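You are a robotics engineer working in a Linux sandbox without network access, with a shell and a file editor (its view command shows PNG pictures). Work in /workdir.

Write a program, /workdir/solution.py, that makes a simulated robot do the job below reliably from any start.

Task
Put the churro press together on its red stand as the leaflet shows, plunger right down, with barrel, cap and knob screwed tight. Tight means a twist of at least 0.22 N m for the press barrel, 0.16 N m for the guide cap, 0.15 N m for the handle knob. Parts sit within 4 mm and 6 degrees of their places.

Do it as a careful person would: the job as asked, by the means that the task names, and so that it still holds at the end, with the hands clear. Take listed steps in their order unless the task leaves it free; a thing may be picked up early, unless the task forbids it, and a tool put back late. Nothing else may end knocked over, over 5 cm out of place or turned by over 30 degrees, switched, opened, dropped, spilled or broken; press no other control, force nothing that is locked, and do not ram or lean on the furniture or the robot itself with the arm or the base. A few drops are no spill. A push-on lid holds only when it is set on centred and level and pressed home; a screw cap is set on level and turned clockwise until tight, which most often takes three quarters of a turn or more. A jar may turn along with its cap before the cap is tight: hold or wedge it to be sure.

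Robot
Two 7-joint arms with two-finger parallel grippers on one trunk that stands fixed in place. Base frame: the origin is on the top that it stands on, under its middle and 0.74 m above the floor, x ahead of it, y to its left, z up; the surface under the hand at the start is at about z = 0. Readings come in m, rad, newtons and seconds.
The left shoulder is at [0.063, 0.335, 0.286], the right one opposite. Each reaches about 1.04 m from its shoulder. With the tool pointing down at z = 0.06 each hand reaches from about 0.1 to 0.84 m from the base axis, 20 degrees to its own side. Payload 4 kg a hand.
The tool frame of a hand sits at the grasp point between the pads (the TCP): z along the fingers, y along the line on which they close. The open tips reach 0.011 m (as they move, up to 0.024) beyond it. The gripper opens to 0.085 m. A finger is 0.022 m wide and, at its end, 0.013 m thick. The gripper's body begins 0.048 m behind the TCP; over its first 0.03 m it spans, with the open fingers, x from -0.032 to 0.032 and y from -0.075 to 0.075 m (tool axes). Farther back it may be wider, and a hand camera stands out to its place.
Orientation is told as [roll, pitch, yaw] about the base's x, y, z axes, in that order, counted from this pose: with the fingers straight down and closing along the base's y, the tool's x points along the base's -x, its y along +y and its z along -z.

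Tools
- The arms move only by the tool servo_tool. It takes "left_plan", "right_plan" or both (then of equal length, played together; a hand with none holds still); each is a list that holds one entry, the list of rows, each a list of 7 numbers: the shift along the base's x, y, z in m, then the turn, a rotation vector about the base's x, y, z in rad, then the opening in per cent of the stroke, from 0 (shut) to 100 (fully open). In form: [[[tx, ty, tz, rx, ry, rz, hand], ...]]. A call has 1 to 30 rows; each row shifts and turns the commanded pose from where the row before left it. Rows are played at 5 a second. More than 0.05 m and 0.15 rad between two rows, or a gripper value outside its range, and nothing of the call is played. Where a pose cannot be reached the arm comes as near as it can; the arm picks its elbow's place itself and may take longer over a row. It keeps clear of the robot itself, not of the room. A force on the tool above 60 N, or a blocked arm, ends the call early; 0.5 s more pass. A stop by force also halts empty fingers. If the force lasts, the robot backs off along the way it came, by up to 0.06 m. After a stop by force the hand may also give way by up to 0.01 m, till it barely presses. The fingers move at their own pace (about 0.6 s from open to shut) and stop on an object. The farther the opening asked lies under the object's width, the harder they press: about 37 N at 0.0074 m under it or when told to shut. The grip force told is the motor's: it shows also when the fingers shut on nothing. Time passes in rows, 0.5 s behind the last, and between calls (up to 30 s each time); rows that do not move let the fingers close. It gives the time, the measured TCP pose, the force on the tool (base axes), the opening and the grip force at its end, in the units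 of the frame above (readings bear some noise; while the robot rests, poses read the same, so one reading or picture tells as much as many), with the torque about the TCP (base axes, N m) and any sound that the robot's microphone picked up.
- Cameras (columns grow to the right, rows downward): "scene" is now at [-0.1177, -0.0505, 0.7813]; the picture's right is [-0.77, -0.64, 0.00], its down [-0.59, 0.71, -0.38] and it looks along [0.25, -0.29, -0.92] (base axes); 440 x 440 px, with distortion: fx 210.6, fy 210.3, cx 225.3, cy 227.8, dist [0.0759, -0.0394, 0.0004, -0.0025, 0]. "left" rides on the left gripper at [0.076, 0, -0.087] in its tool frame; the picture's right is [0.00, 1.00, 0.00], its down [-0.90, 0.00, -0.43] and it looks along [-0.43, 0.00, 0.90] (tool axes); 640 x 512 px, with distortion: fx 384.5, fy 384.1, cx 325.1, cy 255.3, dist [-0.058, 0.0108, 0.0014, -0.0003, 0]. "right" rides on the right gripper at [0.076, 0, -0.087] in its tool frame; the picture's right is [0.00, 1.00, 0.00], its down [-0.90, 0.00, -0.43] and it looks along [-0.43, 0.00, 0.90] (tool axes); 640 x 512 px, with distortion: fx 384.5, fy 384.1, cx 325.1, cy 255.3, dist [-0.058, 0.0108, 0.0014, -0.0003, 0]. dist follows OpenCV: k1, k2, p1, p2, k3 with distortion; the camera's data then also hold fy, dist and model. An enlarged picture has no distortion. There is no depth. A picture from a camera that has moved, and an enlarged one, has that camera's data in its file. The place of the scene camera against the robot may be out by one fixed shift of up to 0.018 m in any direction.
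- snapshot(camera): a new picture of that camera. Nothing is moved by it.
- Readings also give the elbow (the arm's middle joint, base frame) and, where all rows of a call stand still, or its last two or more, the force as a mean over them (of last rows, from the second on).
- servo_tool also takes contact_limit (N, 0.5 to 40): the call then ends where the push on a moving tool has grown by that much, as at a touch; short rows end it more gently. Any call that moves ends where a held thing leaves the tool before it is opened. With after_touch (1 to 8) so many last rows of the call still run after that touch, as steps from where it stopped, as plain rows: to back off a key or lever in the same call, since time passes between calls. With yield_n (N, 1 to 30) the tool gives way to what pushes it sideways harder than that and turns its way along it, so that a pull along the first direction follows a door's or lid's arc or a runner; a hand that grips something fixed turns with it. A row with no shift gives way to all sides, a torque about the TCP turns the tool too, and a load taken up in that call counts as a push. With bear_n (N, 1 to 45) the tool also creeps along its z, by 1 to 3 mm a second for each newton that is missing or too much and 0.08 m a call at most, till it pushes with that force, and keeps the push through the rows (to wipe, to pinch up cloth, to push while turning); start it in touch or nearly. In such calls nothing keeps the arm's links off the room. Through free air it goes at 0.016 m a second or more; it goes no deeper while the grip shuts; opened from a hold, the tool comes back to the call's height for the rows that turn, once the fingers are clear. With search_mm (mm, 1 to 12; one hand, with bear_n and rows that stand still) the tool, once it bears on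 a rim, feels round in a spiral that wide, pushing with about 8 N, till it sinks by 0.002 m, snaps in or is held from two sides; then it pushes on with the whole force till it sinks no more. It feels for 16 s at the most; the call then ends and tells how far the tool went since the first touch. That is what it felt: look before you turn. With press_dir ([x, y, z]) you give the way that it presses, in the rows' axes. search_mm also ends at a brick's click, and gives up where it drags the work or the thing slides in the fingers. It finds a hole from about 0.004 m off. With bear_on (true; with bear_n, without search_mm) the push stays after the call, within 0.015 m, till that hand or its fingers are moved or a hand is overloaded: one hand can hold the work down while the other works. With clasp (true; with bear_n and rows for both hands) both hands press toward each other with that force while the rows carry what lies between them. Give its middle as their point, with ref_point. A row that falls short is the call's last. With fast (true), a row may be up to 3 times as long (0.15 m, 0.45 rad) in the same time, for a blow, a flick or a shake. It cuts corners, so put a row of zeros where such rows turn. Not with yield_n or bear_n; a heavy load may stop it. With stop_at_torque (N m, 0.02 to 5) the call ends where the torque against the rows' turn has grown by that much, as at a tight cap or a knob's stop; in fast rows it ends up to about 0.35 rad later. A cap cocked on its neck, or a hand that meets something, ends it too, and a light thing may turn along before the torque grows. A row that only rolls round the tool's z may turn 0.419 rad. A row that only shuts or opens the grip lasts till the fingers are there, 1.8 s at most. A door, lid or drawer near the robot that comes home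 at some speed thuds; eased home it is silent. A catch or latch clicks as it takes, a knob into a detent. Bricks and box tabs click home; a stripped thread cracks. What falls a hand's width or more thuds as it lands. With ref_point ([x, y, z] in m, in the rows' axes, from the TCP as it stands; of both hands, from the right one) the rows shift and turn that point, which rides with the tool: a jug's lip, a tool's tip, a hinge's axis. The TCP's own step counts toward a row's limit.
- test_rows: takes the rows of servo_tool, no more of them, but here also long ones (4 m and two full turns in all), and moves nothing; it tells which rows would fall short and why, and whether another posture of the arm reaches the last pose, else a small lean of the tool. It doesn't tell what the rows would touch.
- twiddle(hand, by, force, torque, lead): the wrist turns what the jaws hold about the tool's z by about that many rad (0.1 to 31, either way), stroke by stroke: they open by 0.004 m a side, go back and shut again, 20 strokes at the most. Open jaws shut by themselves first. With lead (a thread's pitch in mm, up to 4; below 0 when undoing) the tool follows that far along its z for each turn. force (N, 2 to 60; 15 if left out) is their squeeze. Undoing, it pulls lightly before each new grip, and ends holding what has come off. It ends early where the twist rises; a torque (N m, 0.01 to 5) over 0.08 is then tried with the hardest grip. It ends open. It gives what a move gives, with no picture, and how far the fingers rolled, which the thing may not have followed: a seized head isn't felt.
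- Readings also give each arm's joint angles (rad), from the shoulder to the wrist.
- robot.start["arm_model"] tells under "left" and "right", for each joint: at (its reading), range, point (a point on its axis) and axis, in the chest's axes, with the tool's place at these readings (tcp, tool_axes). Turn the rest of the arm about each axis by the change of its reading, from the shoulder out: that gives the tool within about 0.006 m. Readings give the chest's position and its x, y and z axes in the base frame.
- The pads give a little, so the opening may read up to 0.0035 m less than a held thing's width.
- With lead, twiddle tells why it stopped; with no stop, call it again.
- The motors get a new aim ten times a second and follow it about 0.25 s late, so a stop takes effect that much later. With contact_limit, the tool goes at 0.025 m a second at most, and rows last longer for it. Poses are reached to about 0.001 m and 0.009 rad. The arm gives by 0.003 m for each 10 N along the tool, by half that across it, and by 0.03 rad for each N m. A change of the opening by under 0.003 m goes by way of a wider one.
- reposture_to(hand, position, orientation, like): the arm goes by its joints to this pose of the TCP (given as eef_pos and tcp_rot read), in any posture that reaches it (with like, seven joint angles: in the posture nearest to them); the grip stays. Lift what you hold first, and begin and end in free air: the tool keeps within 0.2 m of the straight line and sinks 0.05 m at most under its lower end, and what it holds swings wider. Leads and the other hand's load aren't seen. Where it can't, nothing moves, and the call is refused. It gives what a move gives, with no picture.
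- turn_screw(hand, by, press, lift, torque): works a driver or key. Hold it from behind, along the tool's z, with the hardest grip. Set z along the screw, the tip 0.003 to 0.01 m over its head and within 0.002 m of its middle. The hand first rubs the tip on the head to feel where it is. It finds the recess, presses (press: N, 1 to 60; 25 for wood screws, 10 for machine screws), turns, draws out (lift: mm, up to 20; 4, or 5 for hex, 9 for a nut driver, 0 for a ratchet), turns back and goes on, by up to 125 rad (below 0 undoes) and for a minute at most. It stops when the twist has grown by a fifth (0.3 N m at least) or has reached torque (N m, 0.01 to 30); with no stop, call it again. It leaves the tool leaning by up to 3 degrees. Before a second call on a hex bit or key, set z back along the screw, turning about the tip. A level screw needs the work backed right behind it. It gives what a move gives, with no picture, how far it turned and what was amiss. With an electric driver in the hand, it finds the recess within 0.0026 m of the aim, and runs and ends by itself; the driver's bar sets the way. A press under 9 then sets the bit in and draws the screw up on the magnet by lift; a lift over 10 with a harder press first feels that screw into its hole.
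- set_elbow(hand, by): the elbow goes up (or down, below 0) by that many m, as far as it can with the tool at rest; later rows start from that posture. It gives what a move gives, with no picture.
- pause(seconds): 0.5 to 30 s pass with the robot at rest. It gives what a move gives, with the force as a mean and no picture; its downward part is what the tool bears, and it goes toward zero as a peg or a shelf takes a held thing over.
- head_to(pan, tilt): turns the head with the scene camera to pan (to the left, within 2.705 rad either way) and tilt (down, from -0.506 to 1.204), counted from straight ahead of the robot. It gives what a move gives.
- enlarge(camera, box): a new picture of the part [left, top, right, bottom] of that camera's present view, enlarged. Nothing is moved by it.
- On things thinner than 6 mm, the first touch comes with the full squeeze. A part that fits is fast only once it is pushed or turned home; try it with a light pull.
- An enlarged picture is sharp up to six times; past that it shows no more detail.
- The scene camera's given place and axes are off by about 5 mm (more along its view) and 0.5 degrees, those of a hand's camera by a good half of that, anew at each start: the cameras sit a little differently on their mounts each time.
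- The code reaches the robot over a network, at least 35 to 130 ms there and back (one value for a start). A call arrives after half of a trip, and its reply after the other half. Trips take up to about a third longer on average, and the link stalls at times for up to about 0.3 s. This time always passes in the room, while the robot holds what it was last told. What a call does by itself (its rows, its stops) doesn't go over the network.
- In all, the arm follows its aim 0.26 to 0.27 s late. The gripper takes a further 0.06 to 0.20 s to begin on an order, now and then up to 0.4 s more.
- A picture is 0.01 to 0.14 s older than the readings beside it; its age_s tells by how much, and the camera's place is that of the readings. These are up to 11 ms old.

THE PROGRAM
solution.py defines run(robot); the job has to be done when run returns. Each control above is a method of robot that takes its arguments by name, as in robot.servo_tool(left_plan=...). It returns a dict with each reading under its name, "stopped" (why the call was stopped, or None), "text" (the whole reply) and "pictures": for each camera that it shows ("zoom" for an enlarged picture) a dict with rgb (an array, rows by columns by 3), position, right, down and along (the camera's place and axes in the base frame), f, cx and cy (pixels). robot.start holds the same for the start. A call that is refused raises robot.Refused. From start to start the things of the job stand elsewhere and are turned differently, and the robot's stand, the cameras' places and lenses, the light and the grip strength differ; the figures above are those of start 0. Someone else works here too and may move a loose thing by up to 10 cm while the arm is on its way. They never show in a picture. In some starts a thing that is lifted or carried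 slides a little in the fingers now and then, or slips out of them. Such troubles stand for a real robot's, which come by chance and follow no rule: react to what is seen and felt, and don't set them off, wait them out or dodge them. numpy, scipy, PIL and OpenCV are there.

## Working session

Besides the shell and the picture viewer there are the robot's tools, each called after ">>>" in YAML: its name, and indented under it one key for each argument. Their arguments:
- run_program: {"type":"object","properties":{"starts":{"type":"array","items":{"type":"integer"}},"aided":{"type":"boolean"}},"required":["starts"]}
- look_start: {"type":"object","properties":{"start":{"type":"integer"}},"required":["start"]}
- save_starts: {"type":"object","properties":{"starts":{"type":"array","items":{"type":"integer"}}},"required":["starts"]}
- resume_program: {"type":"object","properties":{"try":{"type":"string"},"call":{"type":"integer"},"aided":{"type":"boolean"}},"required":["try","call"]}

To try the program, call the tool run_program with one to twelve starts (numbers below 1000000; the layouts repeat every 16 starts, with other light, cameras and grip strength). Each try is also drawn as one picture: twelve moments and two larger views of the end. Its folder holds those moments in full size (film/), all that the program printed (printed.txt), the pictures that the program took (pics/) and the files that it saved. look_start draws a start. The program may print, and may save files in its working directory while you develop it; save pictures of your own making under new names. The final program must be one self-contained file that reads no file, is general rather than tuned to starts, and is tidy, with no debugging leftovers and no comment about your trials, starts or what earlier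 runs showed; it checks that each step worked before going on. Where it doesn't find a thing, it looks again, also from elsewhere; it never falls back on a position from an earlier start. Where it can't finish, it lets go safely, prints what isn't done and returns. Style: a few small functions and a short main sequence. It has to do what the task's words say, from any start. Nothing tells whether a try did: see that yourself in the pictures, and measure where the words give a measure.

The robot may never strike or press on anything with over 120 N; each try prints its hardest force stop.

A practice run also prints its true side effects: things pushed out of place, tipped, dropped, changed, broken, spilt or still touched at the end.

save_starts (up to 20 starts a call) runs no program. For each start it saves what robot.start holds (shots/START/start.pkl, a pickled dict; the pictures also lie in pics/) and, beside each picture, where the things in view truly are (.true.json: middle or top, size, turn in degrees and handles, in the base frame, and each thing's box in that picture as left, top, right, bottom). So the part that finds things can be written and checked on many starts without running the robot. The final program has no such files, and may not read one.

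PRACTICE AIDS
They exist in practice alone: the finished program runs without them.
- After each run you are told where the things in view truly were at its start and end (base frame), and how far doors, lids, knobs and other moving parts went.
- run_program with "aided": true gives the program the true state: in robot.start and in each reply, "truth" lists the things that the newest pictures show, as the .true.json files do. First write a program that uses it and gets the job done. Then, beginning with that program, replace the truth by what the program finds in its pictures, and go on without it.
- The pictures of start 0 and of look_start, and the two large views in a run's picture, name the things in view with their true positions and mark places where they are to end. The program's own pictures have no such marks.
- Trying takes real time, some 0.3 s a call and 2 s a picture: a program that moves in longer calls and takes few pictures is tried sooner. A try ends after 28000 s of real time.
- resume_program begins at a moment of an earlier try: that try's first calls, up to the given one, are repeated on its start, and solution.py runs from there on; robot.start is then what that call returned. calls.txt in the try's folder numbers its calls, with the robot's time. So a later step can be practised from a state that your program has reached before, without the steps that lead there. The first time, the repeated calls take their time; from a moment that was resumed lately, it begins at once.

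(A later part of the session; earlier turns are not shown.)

```bash
cd /workdir/dev/src; cat c_arm.py; cat d_bench.py
```

```text
# ---------------------------------------------------------------- arms

STROKE = 0.085
BEHIND = 0.3  # the wrist and the elbow, however it swings, stay within this far behind the shoulder
FLIP = np.diag([-1.0, 1.0, -1.0])


def pointing(direction, lean=0.0):
    """Tool axes with the fingers down, the camera toward `direction` and the wrist leaning that way."""
    return spin(UP, direction) @ spin(Y, lean) @ np.diag([1.0, -1.0, -1.0])


class Arm:
    """One arm: its readings, its kinematics and its moves. Both arms share one dict of readings."""

    def __init__(self, robot, side, readings):
        self.robot, self.side, self.readings = robot, side, readings
        self.camera, self.opening = Camera(), STROKE
        model, chain, joints = readings["arm_model"][side], np.eye(4), []
        chest = frame(readings["chest position"], np.array(readings["chest axes"]).T)
        for angle, point, axis in zip(model["at"], np.array(model["point"]), unit(np.array(model["axis"]))):
            joints.append((placed(chest @ chain, point), (chest @ chain)[:3, :3] @ axis))
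            chain = chain @ turned(np.eye(4), spin(axis, -angle), point)
        self.upright = chest @ chain @ frame(model["tcp"], np.array(model["tool_axes"]).T)
        self.shoulder = np.append(joints[0][0][:2], joints[1][0][2])
        self.links = np.diff([joints[i][0][2] for i in (1, 3, 5)] + [self.upright[2, 3]])
        self.signs = np.sign([axis.sum() for _, axis in joints])
        self.limits = np.array(model["range"]).T

    @property
    def pose(self):
        axes = Rotation.from_euler("xyz", self.readings[f"{self.side}_tcp_rot"]).as_matrix() @ FLIP
        return frame(self.readings[f"{self.side}_eef_pos"], axes)

    @property
    def width(self):
        return self.readings[f"{self.side}_width"]

    def bearing(self, point):
        return heading(point - self.shoulder)

    def lookout(self, bearing, out, height):
        return frame(self.shoulder * (1, 1, 0) + out * level(bearing) + height * UP, pointing(bearing))

    def posture(self, pose, margin=0.04):
        """The joint angles for this pose with the elbow on top, or None where it is out of reach."""
        upper, fore, hand = self.links
        wrist = pose[:3, 3] - hand * pose[:3, 2] - self.shoulder
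        span = np.linalg.norm(wrist)
        if not upper - fore < span < upper + fore:
            return None
        elbow = np.arccos((span**2 - upper**2 - fore**2) / (2 * upper * fore))
        spread = np.arccos((upper**2 + span**2 - fore**2) / (2 * upper * span))
        if min(wrist[0], upper * np.cos(np.arccos(wrist[0] / span) + 0.85 * spread)) < -BEHIND:
            return None
        lift = np.arccos(wrist[2] / span) - spread
        rest = (spin(UP, heading(wrist)) @ spin(Y, lift + elbow)).T @ pose[:3, :3] @ self.upright[:3, :3].T
        roll, bend, twist = heading(rest[:, 2]), tilt(rest), np.arctan2(rest[2, 1], -rest[2, 0])
        if abs(roll) > 2.1:
            roll, bend, twist = roll + np.pi, -bend, twist + np.pi
        angles = wrap(np.array([heading(wrist), lift, 0, elbow, roll, bend, twist]) * self.signs)
        return angles if ((angles > self.limits[0] + margin) & (angles < self.limits[1] - margin)).all() else None

    def can_follow(self, poses):
        """Whether the arm reaches these poses one after the other, without turning a joint over."""
        postures = [self.posture(pose) for pose in poses]
        return all(angles is not None for angles in postures) and (np.abs(np.diff(postures, axis=0)) < 1).all()

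    def path(self, start, goal, shares):
        """Poses on the way from start to goal, swinging round the arm's own base."""
        ends = []
        for pose in (start, goal):
            out, bearing = pose[:3, 3] - self.shoulder, self.bearing(pose[:3, 3])
            ends.append((np.array([bearing, np.hypot(*out[:2]), out[2]]), spin(UP, -bearing) @ pose[:3, :3]))
        (a, axes), (b, last_axes) = ends
        turn, poses = turn_between(axes, last_axes), []
        for share in shares:
            bearing, out, rise = a + (b - a) * share
            place = self.shoulder + out * level(bearing) + rise * UP
            poses.append(frame(place, spin(UP, bearing) @ spin(turn, share) @ axes))
        return poses

    def call(self, tool, **arguments):
        reply = getattr(self.robot, tool)(**arguments)
        self.readings.update(reply)
        return reply

    def play(self, steps, **options):
        """Plays steps of shift and turn; returns why they were stopped, or None."""
        rows = [[*map(float, step), float(100 * self.opening / STROKE)] for step in steps]
        for first in range(0, len(rows), 30):
            stopped = self.call("servo_tool", **{f"{self.side}_plan": [rows[first : first + 30]]}, **options)["stopped"]
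            if stopped:
                return stopped
        return None

    def steps_to(self, goal, shares):
        poses = self.path(self.pose, goal, shares)
        return np.array([np.r_[b[:3, 3] - a[:3, 3], turn_between(a, b)] for a, b in zip(poses, poses[1:])])

    def move(self, goal, pace=(0.045, 0.14), **options):
        """A smooth move through free air; `pace` is the longest shift and turn of a row."""
        for _ in range(3):
            steps = np.linalg.norm(self.steps_to(goal, np.linspace(0, 1, 21)).reshape(-1, 2, 3), axis=-1)
            count = int(np.ceil((steps.max(0) / pace).max() * 20 * np.pi / 2 + 1e-6))
            steps = self.steps_to(goal, (1 - np.cos(np.linspace(0, np.pi, count + 1))) / 2)
            stopped = self.play(steps, **options)
            if stopped:
                raise Failed(f"a move was stopped: {stopped}")
            off, askew = np.linalg.norm([goal[:3, 3] - self.pose[:3, 3], turn_between(self.pose, goal)], axis=1)
            if off < 0.004 and askew < 0.03:
                return
        raise Failed(f"the {self.side} hand does not reach {goal[:3, 3].round(3)}")

    def centre(self, goal, point=np.zeros(3)):
        """Small shifts till a point that rides with the tool is where the goal puts it."""
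        for _ in range(4):
            error = placed(goal, point) - placed(self.pose, point)
            if np.linalg.norm(error * (1, 1, 0.3)) < 0.35 * MM:
                return
            self.play([np.r_[0.65 * error, 0, 0, 0]])

    def feel(self, shift, force, step=1.5 * MM):
        """A slow straight move that ends at a touch; returns whether it touched."""
        count = int(np.ceil(np.linalg.norm(shift) / step + 1e-6))
        return bool(self.play([np.r_[shift / count, 0, 0, 0]] * count, contact_limit=force))

    def grip(self, opening):
        self.opening = min(opening, STROKE)
        self.play(np.zeros((3, 6)))

    def load(self):
        """The upward force on the tool at rest."""
        return self.call("pause", seconds=1.0)[f"{self.side}_ft_force"][2]

    def swing(self, goal):
        """Goes to a pose high in free air by the joints, which also sets the elbow back on top."""
        angles = self.posture(goal)
        if angles is None:
            raise Failed(f"the {self.side} hand does not reach {goal[:3, 3].round(3)}")
        turn = Rotation.from_matrix(goal[:3, :3] @ FLIP).as_euler("xyz")
        pose = {"position": goal[:3, 3].tolist(), "orientation": turn.tolist(), "like": angles.tolist()}
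        try:
            stopped = self.call("reposture_to", hand=self.side, **pose)["stopped"]
        except self.robot.Refused:
            return self.move(goal)
        if stopped:
            raise Failed(f"a move was stopped: {stopped}")

    def look(self, fixed=()):
        self.play(np.zeros((1, 6)))
        picture = self.call("snapshot", camera=self.side)["pictures"][self.side]
        return View(picture, self.pose, self.width, self.camera, fixed)

# ---------------------------------------------------------------- the bench

HIGH = 0.40  # the hand is over everything at this height
ROOM = 0.02  # the gap that the hand keeps on its way
SURE = 0.27  # the least score at which a thing counts as seen
WIDEST = np.radians(100)  # the arm looks round this far to either side
END_FOR_END = frame(0.115 * UP, FLIP)  # the barrel looks the same either way up
LOOSE = ("nozzle", "barrel", "plunger", "cap", "handle", "knob", "rest")
SLIDES = dict.fromkeys(("barrel", "plunger"), np.arange(0, 0.033, 0.008))  # long parts may slide and still be held


def raised(pose, share=1.0):
    return shifted(pose, share * max(HIGH - pose[2, 3], 0) * UP)


def slid(name, pose):
    return [shifted(pose, -slide * UP) for slide in SLIDES.get(name, [0])]


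def clearance(tool, width, points, held=None):
    """The least gap, up to 0.05 m, from the hand and its load to the points; one to the table counts fourfold."""
    bodies, gaps = [(hand_shape(width), tool)], [0.05]
    if held:
        bodies += [(SHAPES[held[0]], pose) for pose in slid(held[0], tool @ held[1])]
    for shape, pose in bodies:
        corners = placed(pose, np.vstack([solid.corners for solid in shape]))
        near = points[((points > corners.min(0) - 0.05) & (points < corners.max(0) + 0.05)).all(1)]
        gaps += [4 * corners[:, 2].min(), distance(shape, pose, near).min(initial=1)]
    return min(gaps)


class Bench:
    """The two arms and what is known of the table: the loose things, the press so far and other clutter."""

    def __init__(self, robot):
        readings = dict(robot.start)
        arms = [Arm(robot, side, readings) for side in ("left", "right")]
        self.hand, self.helper = arms if readings["pictures"]["scene"]["along"][1] > 0 else arms[::-1]
        self.loose, self.press, self.clutter, self.spots = {}, {}, np.zeros((0, 3)), []
        self.held = None  # the part's name and its pose in the tool's frame
        self.last_rest = np.eye(4)  # the pose in which the part in work was last picked up or put down
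        self.blocked = []  # the grasps on the way to which the hand touched something
        self.way_back = []  # the poses by which the other hand leaves the press

    @property
    def stand(self):
        return self.press["stand"]

    def on_axis(self, height):
        return self.stand[:3, 3] + height * UP

    def look(self):
        return self.hand.look([(SHAPES[name], pose) for name, pose in self.press.items()])

    def things(self):
        bases = [("arm base", frame(arm.shoulder * (1, 1, 0))) for arm in (self.hand, self.helper)]
        return [*self.loose.items(), *self.press.items(), *bases]

    def points(self, *without):
        return np.vstack([placed(pose, SKINS[name]) for name, pose in self.things() if name not in without])

    def route(self, goal):
        """The lowest way up, across and down that the arm can follow and that keeps clear of everything."""
        hand, points = self.hand, np.vstack([self.points(), self.clutter])

        def room(poses):
            if not hand.can_follow(poses):
                return -1
            return min(clearance(pose, max(hand.width, hand.opening), points, self.held) for pose in poses)

        def column(pose):
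            return [shifted(pose, rise * UP) for rise in np.arange(0, max(HIGH - pose[2, 3], 0.01), 0.03)]

        ups, downs = column(hand.pose), column(goal)
        rooms = [[room([pose]) for pose in poses] for poses in (ups, downs)]
        enough, best, way = min(ROOM, *map(max, rooms)) - 0.003, -0.005, None
        for i, j in sorted(itertools.product(range(len(ups)), range(len(downs))), key=sum):
            if best < enough and best + 0.002 < min(rooms[0][i], rooms[1][j]):
                gap = room(hand.path(ups[i], downs[j], np.linspace(0, 1, 19)))
                if gap > best:
                    best, way = gap, [ups[i]] * (i > 0) + [downs[j]] * (j > 0) + [goal]
        return way

    def follow(self, way):
        for pose in way:
            self.hand.move(pose, (0.025, 0.1) if self.held else (0.045, 0.14))

    def hoist(self, goal):
        """Goes straight up, across by the joints, and straight down to the goal."""
        self.follow([raised(self.hand.pose)])
        self.hand.swing(raised(goal))
        self.follow([goal])

    def travel(self, goal):
        way = self.route(goal)
        if way:
            self.follow(way)
        else:
            self.hoist(goal)

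    def overlook(self, bearing, out):
        """Brings the open hand high over the table, with the elbow on top."""
        goal, self.hand.opening = self.hand.lookout(np.clip(bearing, -WIDEST, WIDEST), out, HIGH), STROKE
        if self.press:
            self.travel(goal)
        self.hand.swing(goal)


# ---------------------------------------------------------------- looking


def sweep(bench, out):
    """Pictures of the table all round the working arm; the farther out, the less they go toward the other arm."""
    hand, views = bench.hand, []
    bearings = np.radians(np.linspace(110, 150 * (out - 0.36) - 70, 6)) * np.sign(hand.shoulder[1])
    bench.overlook(bearings[0], out)
    for bearing in bearings:
        hand.move(hand.lookout(bearing, out, HIGH))
        views.append(bench.look())
    return views


def close_views(bench, place):
    """Pictures of a place from three sides, from as near as the hand safely gets."""
    hand, points, views = bench.hand, np.vstack([bench.points(), bench.clutter]), []
    for turn in (1.2, 0, -1.2):
        direction = hand.bearing(place) + turn
        for height, back in itertools.product(np.arange(0.2, HIGH + 0.01, 0.05), (0.06, 0.12)):
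            pose = frame(place * (1, 1, 0) + back * level(direction) + height * UP, pointing(direction))
            usable = height > place[2] + 0.1 and abs(hand.bearing(pose[:3, 3])) < WIDEST and hand.can_follow([pose])
            if usable and clearance(pose, STROKE, points) > 2 * ROOM:
                bench.travel(pose)
                views.append(bench.look())
                break
    return views


def measure_stand(bench, views):
    """Finds the stand, then measures it and the camera's mount together in close pictures."""
    hand, mount_slack = bench.hand, [3 * MM] * 3 + [0.006] * 3
    plate, sure = find("stand", views, hand.shoulder + 0.1 * X, 0.5)
    if sure < SURE / 2:
        return False
    tries = []
    for quarter in range(4):
        pose = turned(plate, spin(UP, quarter * np.pi / 2), placed(plate, SHAPES["stand"][0].middle))
        hand.camera.mount = np.eye(4)
        pose, support = fit("stand", pose, views, reaches=(12, 5, 4, 3, 2), mount_slack=mount_slack)
        tries.append((best_views(support), pose, hand.camera.mount))
    _, pose, hand.camera.mount = max(tries, key=lambda item: item[0])
    bearing = hand.bearing(pose[:3, 3])
    hand.move(frame(pose[:3, 3] + HIGH * UP, pointing(bearing + 1.4)))
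    for turn in (1.4, 0, -1.4):
        hand.move(frame(pose[:3, 3] + 0.23 * UP, pointing(bearing + turn)))
        views.append(hand.look())
    hand.move(frame(pose[:3, 3] + HIGH * UP, pointing(bearing)))
    pose, support = fit("stand", pose, views, reaches=(16, 5, 4, 3, 2, 2, 1.5), mount_slack=mount_slack)
    if support[-3:].min() > 0.4:
        bench.press["stand"] = pose
    return bool(bench.press)


def survey(bench):
    """Parks the other arm, then finds the stand, the loose things and the clutter round them."""
    for out, swap in ((0.36, False), (0.46, False), (0.36, True)):
        if swap:
            bench.hand, bench.helper = bench.helper, bench.hand
        bench.helper.swing(bench.helper.lookout(0, 0.36, HIGH))
        views = sweep(bench, out)
        if measure_stand(bench, views):
            break
    else:
        raise Failed("the stand was not found")
    for name in LOOSE:
        pose, sure = find(name, views[:-3], bench.stand[:3, 3], 0.4)
        if sure > SURE:
            bench.loose[name] = resting(name, [pose], views[:-3])[0]
    known = [(SHAPES[name], pose) for name, pose in bench.things()]
    bench.clutter, bench.spots = (mapped(views, known, bench.stand[:3, 3]) for mapped in (clutter, level_spots))


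def update(bench, views):
    """Follows the standing things in new pictures; returns the names of those that were seen."""
    seen = set()
    for name, pose in bench.loose.items():
        if max(view.shows(placed(pose, SKINS[name])).mean() for view in views) < 0.5:
            continue
        found, sure = judged(name, pose, views)
        if sure < SURE:
            found, sure = find(name, views, pose[:3, 3], 0.14)
        if sure > SURE:
            bench.loose[name] = found
            seen.add(name)
    return seen


def search(bench, part):
    """Looks all round for a part that may lie anyhow or be lodged on the press, and measures it from close by."""
    name, attitudes = part.name, standing(part.name) + fallen(part.name)
    lodged = [shifted(pose, z * UP) for pose in standing(name) for z in np.arange(part.rest, part.entry + 0.004, 0.007)]

    def guesses(views, centre, radius):
        on_table = candidates(name, attitudes, views, coloured_tiles(name, views, centre, radius), 8)
        return on_table + candidates(name, lodged, views, [bench.on_axis(0)], 3)

    bench.loose.pop(name, None)
    for out in (0.36, 0.46, 0.56, 0.31, 0.41, 0.51):
        views = sweep(bench, out)
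        update(bench, views)
        rough, sure = resting(name, guesses(views, bench.on_axis(0), 0.5), views)
        if sure > SURE / 2:
            middle = placed(rough, SKINS[name]).mean(0)
            views = close_views(bench, middle) or views
            pose, sure = resting(name, [rough, *guesses(views, middle, 0.04)], views)
            if sure > 1.2 * SURE:
                ends = [pose, pose @ END_FOR_END] if name == "barrel" else [pose]
                stood = bench.last_rest[:3, 3] * (1, 1, 0)  # a toppled barrel has its foot nearer to here
                bench.loose[name] = min(ends, key=lambda end: np.linalg.norm(end[:3, 3] - stood))
                return
    raise Lost(f"the {name} is nowhere to be seen")


def seen_again(bench, name):
    """Looks for a thing from over its last place."""
    hand, place = bench.hand, bench.loose[name][:3, 3]
    bench.overlook(hand.bearing(place), np.clip(np.linalg.norm((place - hand.shoulder)[:2]) + 0.08, 0.28, 0.46))
    return name in update(bench, [bench.look()])
```

```bash
cd /workdir/dev/src; cat e_job.py; cat z_dev.py; cat ../build.sh
```

```text
# ---------------------------------------------------------------- picking up


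@dataclass
class Part:
    """A part's sizes in m; its heights on the press are those of its foot over the table."""

    name: str
    width: float  # between the fingers
    grip: float  # the fingertips stay this far over its foot
    entry: float  # below this height it may touch the press
    rest: float  # it is let go at this height
    home: float  # it belongs at this height
    twist: float = 0.0  # it is tightened with this many N m
    pitch: float = 0.0
    leeway: float = 0.0025  # a touch this near to its rest means that it is in

    @property
    def approach(self):
        """The height at which it is brought over the press."""
        return self.entry + 0.025 + max(SLIDES.get(self.name, [0]))


NOZZLE = Part("nozzle", 0.0454, 0.037, 0.096, 0.0595, 0.057)
BARREL = Part("barrel", 0.054, 0.080, 0.106, 0.095, 0.090, 0.35, 0.002)
PLUNGER = Part("plunger", 0.012, 0.109, 0.205, 0.106, 0.106, leeway=0.06)
CAP = Part("cap", 0.038, 0.0145, 0.271, 0.202, 0.197, 0.26, 0.002)
HANDLE = Part("handle", 0.022, 0.003, 0.271, 0.244, 0.244)
KNOB = Part("knob", 0.0296, 0.010, 0.271, 0.269, 0.263, 0.24, 0.001)
PLAY = 0.018  # the open fingers are this much wider than the part
HOVER = 0.07 * UP
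LEANS = np.radians([0, 8, 16, 22, 28, 34, 40, 46])


def grasp_pose(part, foot, direction, lean=0.0):
    """The tool's pose that has an upright part's axis between the pads, and the tips as low as they may go."""
    axes, aside = pointing(direction, lean), 9 * MM * np.sin(lean) * np.cos(lean)
    height = part.grip + 6 * MM * np.cos(lean) + (11 * MM - abs(aside)) * abs(np.sin(lean))
    return frame(foot + height * UP - axes @ (aside, 0, reach_of_tips(part.width) - 6 * MM), axes)


def over_press(bench, hold, height, direction):
    """The tool's pose that has the held part upright on the press's axis, with the camera toward `direction`."""
    tool = inverse(hold)
    return frame(bench.on_axis(height), spin(UP, direction - heading(tool[:3, 1]) - np.pi / 2)) @ tool


def setting_direction(bench, part, hold, gap):
    """The side from which the arm can lower the held part on the press with this gap round the hand, or None."""
    hand, points = bench.hand, bench.points(part.name)
    heights = np.linspace(part.rest, max(part.rest + HOVER[2], part.approach), 3)
    for turn in sorted(np.arange(-2.4, 2.5, 0.4), key=lambda turn: abs(turn - 0.8 * (part is HANDLE))):
        direction = hand.bearing(bench.on_axis(0)) + turn
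        poses = [over_press(bench, hold, height, direction) for height in heights]
        if hand.can_follow(poses) and min(clearance(pose, part.width + PLAY, points) for pose in poses) > gap:
            return direction
    return None


def clear_above(part, tool, points):
    """Whether the open hand keeps off the points on its way straight down to this pose."""
    return all(
        clearance(shifted(tool, rise * UP), part.width + PLAY, points) > MM + min(rise / 10, 0.005)
        for rise in np.arange(0, HIGH - tool[2, 3], 0.025)
    )


def grasps(hand, part, pose):
    """All the ways to grip a standing part that the arm reaches, each with a cost for its awkwardness."""
    front = heading(pose[:3, :3].T @ level(hand.bearing(pose[:3, 3])))
    directions = (0, np.pi) if part is HANDLE else front + np.radians(np.arange(0, 360, 15))
    for direction, lean in itertools.product(directions, LEANS):
        grasp = pose @ grasp_pose(part, np.zeros(3), direction, lean)
        angles = hand.posture(grasp)
        if angles is not None and abs(angles[6]) < 2.4 and hand.can_follow([shifted(grasp, HOVER)]):
            yield 0.008 * (lean + lean**2) + 0.002 * angles[6] ** 2, grasp


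def choose_grasp(bench, part):
    """The grasp with the most room round it, of those in which the arm can also set the part on the press, or None."""
    pose, points, press = bench.loose[part.name], bench.points(part.name), bench.points("arm base", *bench.loose)
    best, choice = -1, None
    for cost, grasp in sorted(grasps(bench.hand, part, pose), key=lambda option: option[0]):
        if tilt(pose) > 0.3 or best > 0.021 - cost:
            break
        poses = [shifted(grasp, share * HOVER) for share in (0, 0.5, 1)]
        room, soft = (min(clearance(p, part.width + PLAY, near) for p in poses) for near in (points, bench.clutter))
        merit = min(room, 0.015) + 0.4 * np.clip(soft, -0.01, 0.015) - cost
        if room > MM and merit > best and differs(grasp, bench.blocked) and clear_above(part, grasp, press):
            if setting_direction(bench, part, inverse(grasp) @ pose, MM) is not None:
                best, choice = merit, grasp
    return choice


def check_grip(bench, part):
    if abs(bench.hand.width - part.width + 0.001) > 0.004:
        raise Failed(f"the fingers are {bench.hand.width / MM:.0f} mm apart, so the {part.name} is not held properly")


def measure_hold(bench, part):
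    """Measures how the part sits in the fingers now."""
    check_grip(bench, part)
    view = bench.look()
    axes, pose = view.tool[:3, :3], view.tool @ bench.held[1]
    swing = np.cross(axes.T, pose[:3, 3] - view.tool[:3, 3]).T
    slack = np.block([[axes, swing], [np.zeros((3, 3)), axes]]) * (0.002, 0.0005, 0.002, 0.01, 0.05, 0.01)
    fits = [fit(part.name, pose, [view], slack, (5, 4, 3, 2, 2))]
    angles = (0,) if fits[0][1][0] > 0.55 else (0, -0.13, 0.13, -0.28, 0.28, -0.5, 0.5)
    for angle, guess in itertools.product(angles, slid(part.name, pose)):
        swung = turned(guess, spin(axes[:, 1], angle), view.tool[:3, 3])
        fits.append(fit(part.name, swung, [view], slack, (36, 12, 6, 5, 4, 3, 2, 2)))
    found, support = max(fits, key=lambda item: item[1][0] - 0.2 * np.linalg.norm(turn_between(pose, item[0])))
    if support[0] > SURE:
        bench.held = part.name, inverse(view.tool) @ found


def grab(bench, part, grasp):
    """Checks from just above that the part is still there, then goes down and shuts the fingers on it."""
    hand, name = bench.hand, part.name
    pose, sure = judged(name, bench.loose[name], [bench.look()])
    if sure < (SURE if tilt(pose) < 0.3 else SURE / 2):
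        raise Failed(f"the {name} is no longer where it was seen")
    grasp, bench.last_rest = pose @ inverse(bench.loose[name]) @ grasp, pose
    hand.move(shifted(grasp, HOVER * 0.9))
    if hand.feel(grasp[:3, 3] - hand.pose[:3, 3], 4, 5 * MM):
        bench.blocked.append(grasp)
        raise Failed(f"the hand touched something on its way down to the {name}")
    hand.centre(grasp)
    hand.grip(0)
    check_grip(bench, part)
    hold = inverse(hand.pose) @ pose
    bench.held = name, shifted(hold, -Y * placed(hold, part.grip * UP)[1])
    del bench.loose[name]


def pick(bench, part, grasp):
    hand = bench.hand
    hand.opening = part.width + PLAY
    bench.travel(shifted(grasp, HOVER))
    grab(bench, part, grasp)
    measure_hold(bench, part)
    hand.move(shifted(hand.pose, HOVER), (0.02, 0.1))


def let_go(bench, part):
    """Opens the fingers and lifts the hand clear."""
    hand = bench.hand
    hand.grip(hand.opening or max(hand.width, part.width) + PLAY)
    bench.held = None
    hand.move(shifted(hand.pose, np.clip(HIGH - hand.pose[2, 3], 0, HOVER[2]) * UP), (0.02, 0.1))


def put_down(bench, part, pose):
    """Lowers the held part by touch into this pose on the table and lets go."""
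    hand, goal = bench.hand, pose @ inverse(bench.held[1])
    bench.travel(shifted(goal, HOVER))
    hand.feel(goal[:3, 3] - hand.pose[:3, 3] - 0.006 * UP, 4, 2 * MM)
    bench.last_rest = pose
    let_go(bench, part)


@contextlib.contextmanager
def recovering(bench, part):
    """Reports trouble and frees the hand for a new attempt: a part still held goes back to where it last rested."""
    try:
        yield
    except Failed as trouble:
        print(f"{part.name}: {trouble}")
        free_hand(bench, part)


def free_hand(bench, part):
    bench.hand.load()
    if bench.hand.width < 0.003:
        bench.held = None
    elif bench.held:
        put_down(bench, part, bench.last_rest)
    else:
        let_go(bench, part)


# ---------------------------------------------------------------- standing a fallen part up

# For a fallen part: its width between the fingers, the points (mm) to hold it at, and the tilts to let it go in.
TURNING = {
    "nozzle": (0.0528, [(0, 0, 34), (0, 0, 30)], (0, 63, 75, 104)),
    "barrel": (0.054, [(0, 0, 90), (0, 0, 25)], (0, 90)),
    "plunger": (0.012, [(0, 0, 85), (0, 0, 70)], (0, 97)),
    "cap": (0.0628, [(0, 0, 10), (0, 0, 14)], (0, 20, 40, 55, 65, 90)),
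    "handle": (0.022, [(0, 0, 12), (40, 0, 12), (-40, 0, 12)], (0,)),
    "knob": (0.0296, [(0, 0, 19), (0, 0, 15)], (0, 67, 80, 90)),
}
SLANTS = np.radians(np.arange(-65, 66, 5))
DEPTHS = np.arange(16, 5, -2) * MM  # how far the fingertips may reach past the point that is held


def turning_grasps(part, pose, tipped):
    """Grasps on the part, each with the tool's slant at which the part is then tipped that much; gentlest first."""
    found, lying, turn = [], 0.3 < tilt(pose) < np.pi - 0.3, tilt(pose) - tipped
    along = heading(pose[:3, 2 if lying else 0])
    asides = np.radians(np.arange(0, 360, 180 if lying and turn else 30))
    for aside, slant, swing in itertools.product(asides, SLANTS, {turn, -turn}):
        axes, end = pointing(along + aside, slant), slant + swing
        if abs(end) < 1.25 and abs(tilt(pointing(0, end) @ axes.T @ pose[:3, :3]) - tipped) < 0.1:
            cost = max(abs(slant), abs(end)) + (lying or part.name == "handle") * 2 * abs(np.sin(aside))
            for point in placed(pose, MM * np.array(TURNING[part.name][1])):
                tools = (frame(point - (reach_of_tips(part.width) - depth) * axes[:, 2], axes) for depth in DEPTHS)
                deepest = next((tool for tool in tools if off_table(part, tool)), None)
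                if deepest is not None:
                    found.append((cost, deepest, end))
    return [option[1:] for option in sorted(found, key=lambda option: option[0])]


def off_table(part, tool):
    return clearance(tool, part.width, np.zeros((0, 3))) > 0.004


def free_from_above(bench, part, tool, points):
    reached = bench.hand.can_follow([raised(tool, share) for share in (0, 0.2, 0.5, 1)])
    return reached and differs(tool, bench.blocked) and clear_above(part, tool, points)


def free_place(bench, part, attitude, hold):
    """A free spot for the part in this attitude, where the hand can let go of it and, if it lies, take it again."""
    hand, points = bench.hand, np.vstack([bench.points(part.name), bench.clutter])
    onward = turning_grasps(part, attitude, 0)[:6] if tilt(attitude) > 0.3 else []
    room = np.array([np.linalg.norm((points - spot)[:, :2], axis=1).min() for spot in bench.spots])
    merit = np.minimum(room, 0.09) - 0.3 * np.abs(np.linalg.norm((bench.spots - hand.shoulder)[:, :2], axis=1) - 0.36)
    spots = [bench.spots[i] for i in np.argsort(-merit) if room[i] > 0.05]
    turns = np.radians([90, -90, 60, -60, 120, -120, 30, -30, 150, -150, 0, 180])
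    for spot, turn in itertools.product(spots, turns):
        move = frame(spot, spin(UP, hand.bearing(spot) + turn))
        goal = move @ attitude
        if (
            abs(hand.bearing(spot)) < WIDEST
            and free_from_above(bench, part, goal @ inverse(hold), points)
            and distance(SHAPES[part.name], goal, points).min() > ROOM
            and (not onward or any(free_from_above(bench, part, move @ grasp, points) for grasp, _ in onward))
        ):
            return goal
    return None


def plan_turn(bench, part):
    """A grasp on the part, and the most upright pose on a free spot into which that grasp can bring it."""
    pose, tilts = bench.loose[part.name], np.radians(TURNING[part.name][2])
    obstacles = np.vstack([bench.points(), bench.clutter]), bench.points()
    for points, tipped in itertools.product(obstacles, (*tilts, tilt(pose))):
        for grasp, end in turning_grasps(part, pose, tipped):
            hold = inverse(grasp) @ pose
            attitude = laid(part.name, pointing(0, end) @ hold[:3, :3])
            if off_table(part, attitude @ inverse(hold)) and free_from_above(bench, part, grasp, points):
                goal = free_place(bench, part, attitude, hold)
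                if goal is not None:
                    return grasp, goal
    raise Failed(f"there is no room to grip the {part.name}")


def stand_up(bench, part):
    """Brings a part that cannot go on the press as it lies to a free spot, as upright as one grasp allows."""
    width, points, _ = TURNING[part.name]
    part = replace(part, width=width, grip=points[0][2] * MM)
    grasp, goal = plan_turn(bench, part)
    bench.hand.opening = part.width + PLAY
    bench.hoist(shifted(grasp, HOVER))
    grab(bench, part, grasp)
    bench.hoist(shifted(goal @ inverse(bench.held[1]), HOVER))
    put_down(bench, part, goal)


# ---------------------------------------------------------------- setting on


def foot_height(bench):
    return (bench.hand.pose @ bench.held[1])[2, 3]


def lower(bench, part):
    """Lowers the held part till it touches; returns whether it is down in its place."""
    bench.hand.feel((part.rest - 0.003 - foot_height(bench)) * UP, 4)
    check_grip(bench, part)
    if foot_height(bench) > part.rest + part.leeway:
        measure_hold(bench, part)
    return foot_height(bench) < part.rest + part.leeway


def feel_for_hole(bench):
    bench.hand.play(np.zeros((3, 6)), bear_n=6, search_mm=4, press_dir=[0, 0, -1])
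    bench.hand.play([np.r_[1.5 * MM * UP, 0, 0, 0]])


def turn_pushing(bench, turns):
    """Turns the held part about its axis under a light push, so that it sinks where the square or thread lines up."""
    hand = bench.hand
    pivot = (hand.pose @ bench.held[1])[:3, 3] - hand.pose[:3, 3]
    hand.play([np.r_[0, 0, 0, turn * UP] for turn in turns], bear_n=4, press_dir=[0, 0, -1], ref_point=pivot.tolist())
    hand.play([np.r_[1.5 * MM * UP, 0, 0, 0]])


def caught(bench, free_load):
    """Starts the knob on its thread; if it has taken, a small lift brings the plunger and the handle along."""
    turn_pushing(bench, [0.08] * 5 + [-0.08] * 5)
    bench.hand.play([np.r_[1.5 * MM * UP, 0, 0, 0]] * 2)
    heavier = bench.hand.load() < free_load - 0.7
    return lower(bench, KNOB) and heavier


def set_on(bench, part):
    """Carries the held part over the press and lowers it into its place by touch."""
    hand = bench.hand
    for _ in range(3):
        directions = (setting_direction(bench, part, bench.held[1], gap) for gap in (MM, -1.5 * MM))
        direction = next((direction for direction in directions if direction is not None), None)
        if direction is None:
            raise Failed(f"the {part.name} sits too crooked in the fingers")
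        bench.travel(over_press(bench, bench.held[1], part.approach, direction))
        measure_hold(bench, part)
        hand.move(over_press(bench, bench.held[1], part.approach, direction), (0.01, 0.05))
        goal, free_load = over_press(bench, bench.held[1], part.entry + 0.005, direction), hand.load()
        if not hand.feel(goal[:3, 3] - hand.pose[:3, 3], 4, 3 * MM):
            hand.centre(goal, bench.held[1][:3, 3])
        for attempt in range(4):
            if lower(bench, part) and (part is not KNOB or caught(bench, free_load)):
                return
            if part is HANDLE and attempt % 2 == 0 and foot_height(bench) < part.entry - 0.005:
                turn_pushing(bench, [0.055 if attempt else -0.055] * 30)
            elif attempt < 3:
                feel_for_hole(bench)
        short = foot_height(bench) - part.rest
        hand.move(shifted(hand.pose, (part.approach - foot_height(bench)) * UP), (0.01, 0.05))
    raise Failed(f"the {part.name} does not go into its place; it stops {short / MM:.0f} mm over it")


def clear_of_post(bench):
    """Turns the seated handle away from where the other hand is going to block it."""
    hand, bearing = bench.hand, bench.hand.bearing(bench.on_axis(0))
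    wanted = bearing + wrap(heading(bench.stand[:3, 0]) - 0.6 - bearing, np.pi)
    turn = wrap(wanted - heading(hand.pose[:3, 0]))
    hand.play([np.r_[MM * UP, 0, 0, 0]])
    hand.move(turned(hand.pose, spin(UP, turn), bench.on_axis(0)), (0.01, 0.08))
    lower(bench, HANDLE)


def seen_in_place(bench, part, height, direction=0.0):
    """Looks at the press from above, then from the sides; returns whether the part sits level on it at this height."""
    hand, name = bench.hand, part.name
    pose, slack = frame(bench.on_axis(height), spin(UP, direction)), np.diag([0.0005, 0.0005, 0.003, 0.02, 0.02, 0.1])
    hand.opening = STROKE
    for turn in (0, -1.2, 1.2):
        bench.press[name] = pose
        bench.travel(shifted(grasp_pose(part, pose[:3, 3], hand.bearing(pose[:3, 3]) + turn), HOVER))
        del bench.press[name]
        found, support = fit(name, pose, [bench.look()], slack, (8, 6, 4, 3, 2, 2))
        level_and_down = np.linalg.norm((found - pose)[:3, 3]) < 0.003 and tilt(found) < np.radians(4)
        if level_and_down and support[0] > (0.2 if part is PLUNGER else 0.4):
            bench.press[name] = found
            return True
    return False


def put_in(bench, part):
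    """Picks a part up and sets it on the press, starting afresh where it has moved, slips or will not go in."""
    name, direction = part.name, 0.0
    for attempt in range(8):
        with recovering(bench, part):
            if attempt > 1 or name not in bench.loose or not seen_again(bench, name):
                search(bench, part)
            grasp = choose_grasp(bench, part)
            if grasp is None:
                stand_up(bench, part)
                continue
            pick(bench, part, grasp)
            set_on(bench, part)
            if part is HANDLE:
                clear_of_post(bench)
            direction = heading((bench.hand.pose @ bench.held[1])[:3, 0])
            let_go(bench, part)
        if name not in bench.loose and seen_in_place(bench, part, part.rest if part.twist else part.home, direction):
            return
    raise Failed(f"the {name} could not be put in")


# ---------------------------------------------------------------- screwing


def screw(bench, part):
    """Turns a part down stroke by stroke; returns True when it is tight and False where it only spins."""
    hand, bearing, rolled = bench.hand, bench.hand.bearing(bench.on_axis(0)), 0.0
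    needed = 2 * np.pi * (part.rest - part.home) / part.pitch
    hand.opening = part.width + 0.012
    hand.move(shifted(grasp_pose(part, bench.on_axis(part.rest), bearing + 1.3), HOVER))
    while rolled < needed + 16:
        height = max(part.rest - part.pitch * rolled / (2 * np.pi), part.home)
        grasp = grasp_pose(part, bench.on_axis(height), bearing + 1.3)
        hand.move(grasp, (0.02, 0.35), fast=True)
        hand.centre(grasp)
        reply = hand.call("twiddle", hand=hand.side, by=2.6, force=22, torque=part.twist, lead=part.pitch / MM)
        rolled += reply["fingers rolled"]
        if reply["stopped"]:
            break
    let_go(bench, part)
    if reply["stopped"] and ("torque asked" not in reply["stopped"] or rolled < 0.6 * needed):
        raise Failed(f"the {part.name} jammed after {rolled:.0f} rad: {reply['stopped']}")
    return bool(reply["stopped"])


def block_handle(bench):
    """Sets the other hand's shut fingers in the way of the handle, where the leaflet has it end."""
    helper = bench.helper
    end = bench.stand[:3, 1] * np.sign(bench.stand[:3, 1] @ (helper.shoulder - bench.on_axis(0)))
    ahead = np.cross(end, UP)
    along = unit(-0.82 * end - 0.57 * ahead - 0.17 * UP)
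    across = unit(np.cross(along, UP))
    tip = bench.on_axis(HANDLE.home + 0.01) + 0.0445 * end + 0.021 * ahead
    post = frame(tip - reach_of_tips(0) * along, np.c_[np.cross(across, along), across, along])
    helper.grip(0)
    helper.swing(shifted(post, -0.22 * along))
    bench.way_back = [shifted(post, -0.22 * along)]
    helper.move(shifted(post, -0.04 * along))
    if helper.feel(post[:3, 3] - helper.pose[:3, 3], 5, 4 * MM):
        raise Failed("the other hand met something on its way to the handle")
    helper.centre(post)


def withdraw_helper(bench):
    while bench.way_back:
        bench.helper.move(bench.way_back.pop())


def tighten(bench, part):
    if part is KNOB:
        block_handle(bench)
    tight = screw(bench, part)
    withdraw_helper(bench)
    if tight and not seen_in_place(bench, part, part.home):
        raise Failed(f"the {part.name} is not seen screwed down")
    return tight


# ---------------------------------------------------------------- the job


def install(bench, part):
    """Puts a part in and tightens it. One that only spins is set on afresh, the barrel the other way up."""
    for _ in range(3):
        put_in(bench, part)
        if not part.twist or tighten(bench, part):
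            return
        bench.loose[part.name] = bench.press.pop(part.name)
        if part is BARREL:
            bench.loose[part.name] = frame(bench.on_axis(part.home)) @ END_FOR_END
            with recovering(bench, part):
                stand_up(bench, part)
    raise Failed(f"the {part.name} spins without coming tight")


def run(robot):
    bench, to_do = Bench(robot), [NOZZLE, BARREL, PLUNGER, CAP, HANDLE, KNOB]
    try:
        survey(bench)
        while to_do:
            install(bench, to_do[0])
            to_do.pop(0)
        if not seen_in_place(bench, HANDLE, HANDLE.home, heading(bench.stand[:3, 1])):
            print("not done: the handle is not seen right down and across the stand")
    except (Failed, Lost, robot.Refused) as trouble:
        print(f"not done: {', '.join(part.name for part in to_do)} ({trouble})")
        for step in (withdraw_helper, lambda bench: to_do and free_hand(bench, to_do[0])):
            with contextlib.suppress(Failed, robot.Refused):
                step(bench)


# ---- development only
import pickle as _pk, time as _tm, traceback as _tb
_LOG, _NOTES = [], []
_NAMES={'star nozzle':'nozzle','press barrel':'barrel','plunger':'plunger','guide cap':'cap','cross handle':'handle','handle knob':'knob','nozzle rest':'rest'}
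class _Rec:
    def __init__(s, robot): s.r=robot; s.start=robot.start; s.Refused=robot.Refused; s.last=robot.start
    def __getattr__(s, name):
        def f(**k):
            if name=='servo_tool' and _DROP and _B[0].held and _DROP.get(_B[0].held[0],-1)>=0 and 'right_plan' in k and 'bear_n' not in k:
                rows=k['right_plan'][0]; n=_B[0].held[0]
                for i,row in enumerate(rows):
                    _DROP[n]-=np.linalg.norm(row[:3])
                    if _DROP[n]<0:
                        w=min(100,(_B[0].hand.width+0.006)/0.085*100)
                        k['right_plan']=[rows[:max(i-1,0)]+[x[:6]+[w] for x in rows[max(i-1,0):i+2]]+[[0]*6+[w]]*2]; k.pop('contact_limit',0)
                        s.r.servo_tool(**k); r=dict(s.r.servo_tool(right_plan=[[[0,0,0,0,0,0,0]]*4])); r['stopped']='forced drop'
                        _LOG.append((name,k,r)); s.last=r; _note('DROP',n,r['right_eef_pos'],r['right_width']); return r
            try: r=getattr(s.r,name)(**k)
            except s.r.Refused as e: _note('REFUSED',name,str(e)[:200]); raise
            _LOG.append((name,k,dict(r))); s.last=r
            extra=[l[:170] for l in r['text'].split('\n') if not l.startswith(('left_','right_','chest','head','time_s','right joints','left joints','truth','stops so','fingers rolled','strokes','stopped:')) and name!='snapshot']
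            if extra or name=='pause' or name=='twiddle' or 'contact_limit' in k or 'bear_n' in k:
                h='left' if 'left_plan' in k else 'right'
                _note('   .',name,{a:b for a,b in k.items() if a in('contact_limit','bear_n','search_mm')},r.get('fingers rolled',''),np.round(np.array(r[h+'_eef_pos'])*1e3,1),'F',r[h+'_ft_force'],'w',r[h+'_width'],r['stopped'] if name=='twiddle' else '',[e.replace('the force on the tool changed by as much as was asked','TOUCH').split('; the commanded')[0] for e in extra])
            return r
        return f
def _note(*a):
    _NOTES.append(f"{len(_LOG):4d} {_R[0].last.get('time_s',0):6.1f} "+' '.join(str(x) for x in a))
def _truth(name):
    for n,k,r in _LOG[::-1]:
        if n=='snapshot':
            for t in r.get('truth',[]):
                if _NAMES.get(t['name'])==name: return {a:b for a,b in t.items() if a in('centre','foot_top_z','yaw','tilt','tipped','lean','leans')}
            return None
def _p(pose): return f"{np.round(pose[:3,3]*1e3,1)} ax {np.round(np.degrees(pose[:2,2]),1)} yaw {np.degrees(heading(pose[:3,0])):.0f}"
def _wrap(name, after):
    f=globals()[name]
    def g(*a,**k):
        r=f(*a,**k); after(r,*a,**k); return r
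    globals()[name]=g
_R=[None]; _B=[None]; _FITS=[]
def _fitlog(r,name,pose,views,*a,**k): _FITS.append(r[1].round(2)[-3:].tolist())
_wrap('fit',_fitlog)
_wrap('survey',lambda r,b:(_note('stand',_p(b.stand),'mount',np.round(b.hand.camera.mount[:3,3]*1e3,1),'found',list(b.loose),'cpu',round(_tm.process_time())),_LOG.append(('mount',{},{'mount':b.hand.camera.mount,'stand':b.stand}))))
_wrap('search',lambda r,b,p:_note('search',p.name,_p(b.loose[p.name]),'tilt',round(np.degrees(tilt(b.loose[p.name]))),'mid',np.round(placed(b.loose[p.name],(SKINS[p.name].min(0)+SKINS[p.name].max(0))/2)*1e3),_truth(p.name)))
_wrap('best_of',lambda r,name,*a:_note('find',name,round(r[1],2),(_p(r[0]),round(np.degrees(tilt(r[0])))) if r[0] is not None else None))
_wrap('choose_grasp',lambda r,b,p:_note('no direct grasp',p.name) if r is None else _note('== grasp',p.name,_p(b.loose[p.name]),'slant',round(np.degrees(np.arccos(min(1,-r[2,2])))),'lean',round(np.degrees(np.arcsin(np.clip(-r[:3,0]@b.loose[p.name][:3,2],-1,1)))),'turn',round(np.degrees(wrap(heading(r[:3,0])-b.hand.bearing(b.loose[p.name][:3,3])))),'room',round(1e3*clearance(r,p.width+PLAY,b.points(p.name))),round(1e3*clearance(r,p.width+PLAY,b.clutter))))
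_wrap('plan_turn',lambda r,b,p:_note('== turn',p.name,'from tilt',round(np.degrees(tilt(b.loose[p.name]))),'slant',round(180-np.degrees(tilt(r[0]))),'to',_p(r[1]),'tilt',round(np.degrees(tilt(r[1]))),'end slant',round(180-np.degrees(tilt(r[1]@inverse(b.loose[p.name])@r[0]))),'cpu',round(_tm.process_time())))
_wrap('grab',lambda r,b,p,g:_note('grabbed',p.name,b.hand.width))
_mh=measure_hold
def measure_hold(b,p):
    before=b.held[1]; _mh(b,p); d=b.held[1]
    _LOG.append(('hold',{},{'name':p.name,'before':before,'after':d,'press':dict(b.press)}))
    g=(p.grip+0.008)*UP
    _note('hold',p.name,'moved',np.round((placed(d,g)-placed(before,g))*1e3,1),np.round(np.degrees(turn_between(before,d)),1),'sup',_FITS[-2:],'w',b.hand.width,_p(b.hand.pose@d),_truth(p.name))
_wrap('lower',lambda r,b,p:_note('lower',p.name,r,_p(b.hand.pose@b.held[1]),'off',np.round(((b.hand.pose@b.held[1])[:2,3]-b.stand[:2,3])*1e3,1)))
_wrap('seen_in_place',lambda r,b,p,*a:(_note('placed',p.name,r,_FITS[-1],_p(b.press[p.name]) if r else '',_truth(p.name)),_LOG.append(('placed',{},{'name':p.name,'press':dict(b.press)}))))
_sc=screw
def screw(b,p):
    n=len(_LOG)
    try: return _sc(b,p)
    finally: _note('screwed',p.name,round(sum(r.get('fingers rolled',0) for _,_,r in _LOG[n:]),1))
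_wrap('caught',lambda r,b,f:_note('caught',r,f))
_jd=judged
def judged(name,pose,views,*a):
    r=_jd(name,pose,views,*a)
    if name=='barrel' and tilt(r[0])>1 and r[1]>0.25:
        for v in views:
            q=placed(r[0],SKINS[name]); q=q[v.shows(q)]
            if len(q)>100: _note('tint',np.median(sample(v.tint,v.project(q)[None])[0],axis=0).round(2))
    if len(views)==1 and views[0].tool[2,3]<0.39 and r[1]>0.15: _note('close',name,round(r[1],2),_FITS[-1],'moved',np.round((r[0]-pose)[:2,3]*1e3,1),_p(r[0]),_truth(name))
    return r
_DROP={}; DROPS=(); WRONG_END=False
_se=search
def search(b,p):
    global WRONG_END
    _se(b,p)
    if WRONG_END and p is BARREL and abs(tilt(b.loose['barrel'])-1.57)<0.3: WRONG_END=False; b.loose['barrel']=b.loose['barrel']@END_FOR_END; _note('flipped on purpose')
_sv=survey
def survey(b):
    _B[0]=b; _sv(b); rng=np.random.default_rng(int(abs(b.hand.camera.mount[:3,3]).sum()*1e7))
    for p in (NOZZLE,BARREL,PLUNGER,CAP,HANDLE,KNOB):
        if p.name in DROPS and p.name in b.loose: _DROP[p.name]=0.063+rng.uniform(0.05,0.2)-0.063
_tg=tighten
def tighten(b,p):
    return True if DROPS and p is KNOB else _tg(b,p)
_run=run
def run(robot):
    global print
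    _R[0]=_Rec(robot); import builtins
    def print(*a): _note('PRINT',*a); builtins.print(*[str(x)[:70] for x in a]) if 'forced' not in a[0] else 0
    np.set_printoptions(suppress=True)
    try: _run(_R[0])
    except Exception: print(_tb.format_exc()[-150:]); _note(_tb.format_exc())
    _note('min elbow x',min(r['right_elbow'][0] for _,_,r in _LOG if 'right_elbow' in r))
    _note('end cpu',round(_tm.process_time()))
    open('notes.txt','w').write('\n'.join(_NOTES)+'\n'); _pk.dump(_LOG,open('log.pkl','wb'))
#!/bin/bash
# build.sh [final | "python lines to append"]
cd /workdir/dev/src
if [ "$1" = final ]; then cat [a-y]_*.py > /workdir/solution.py; else cat [a-z]_*.py > /workdir/solution.py; echo "$1" >> /workdir/solution.py; fi
python3 -m py_compile /workdir/solution.py && wc -l /workdir/solution.py; rm -rf /workdir/__pycache__
```

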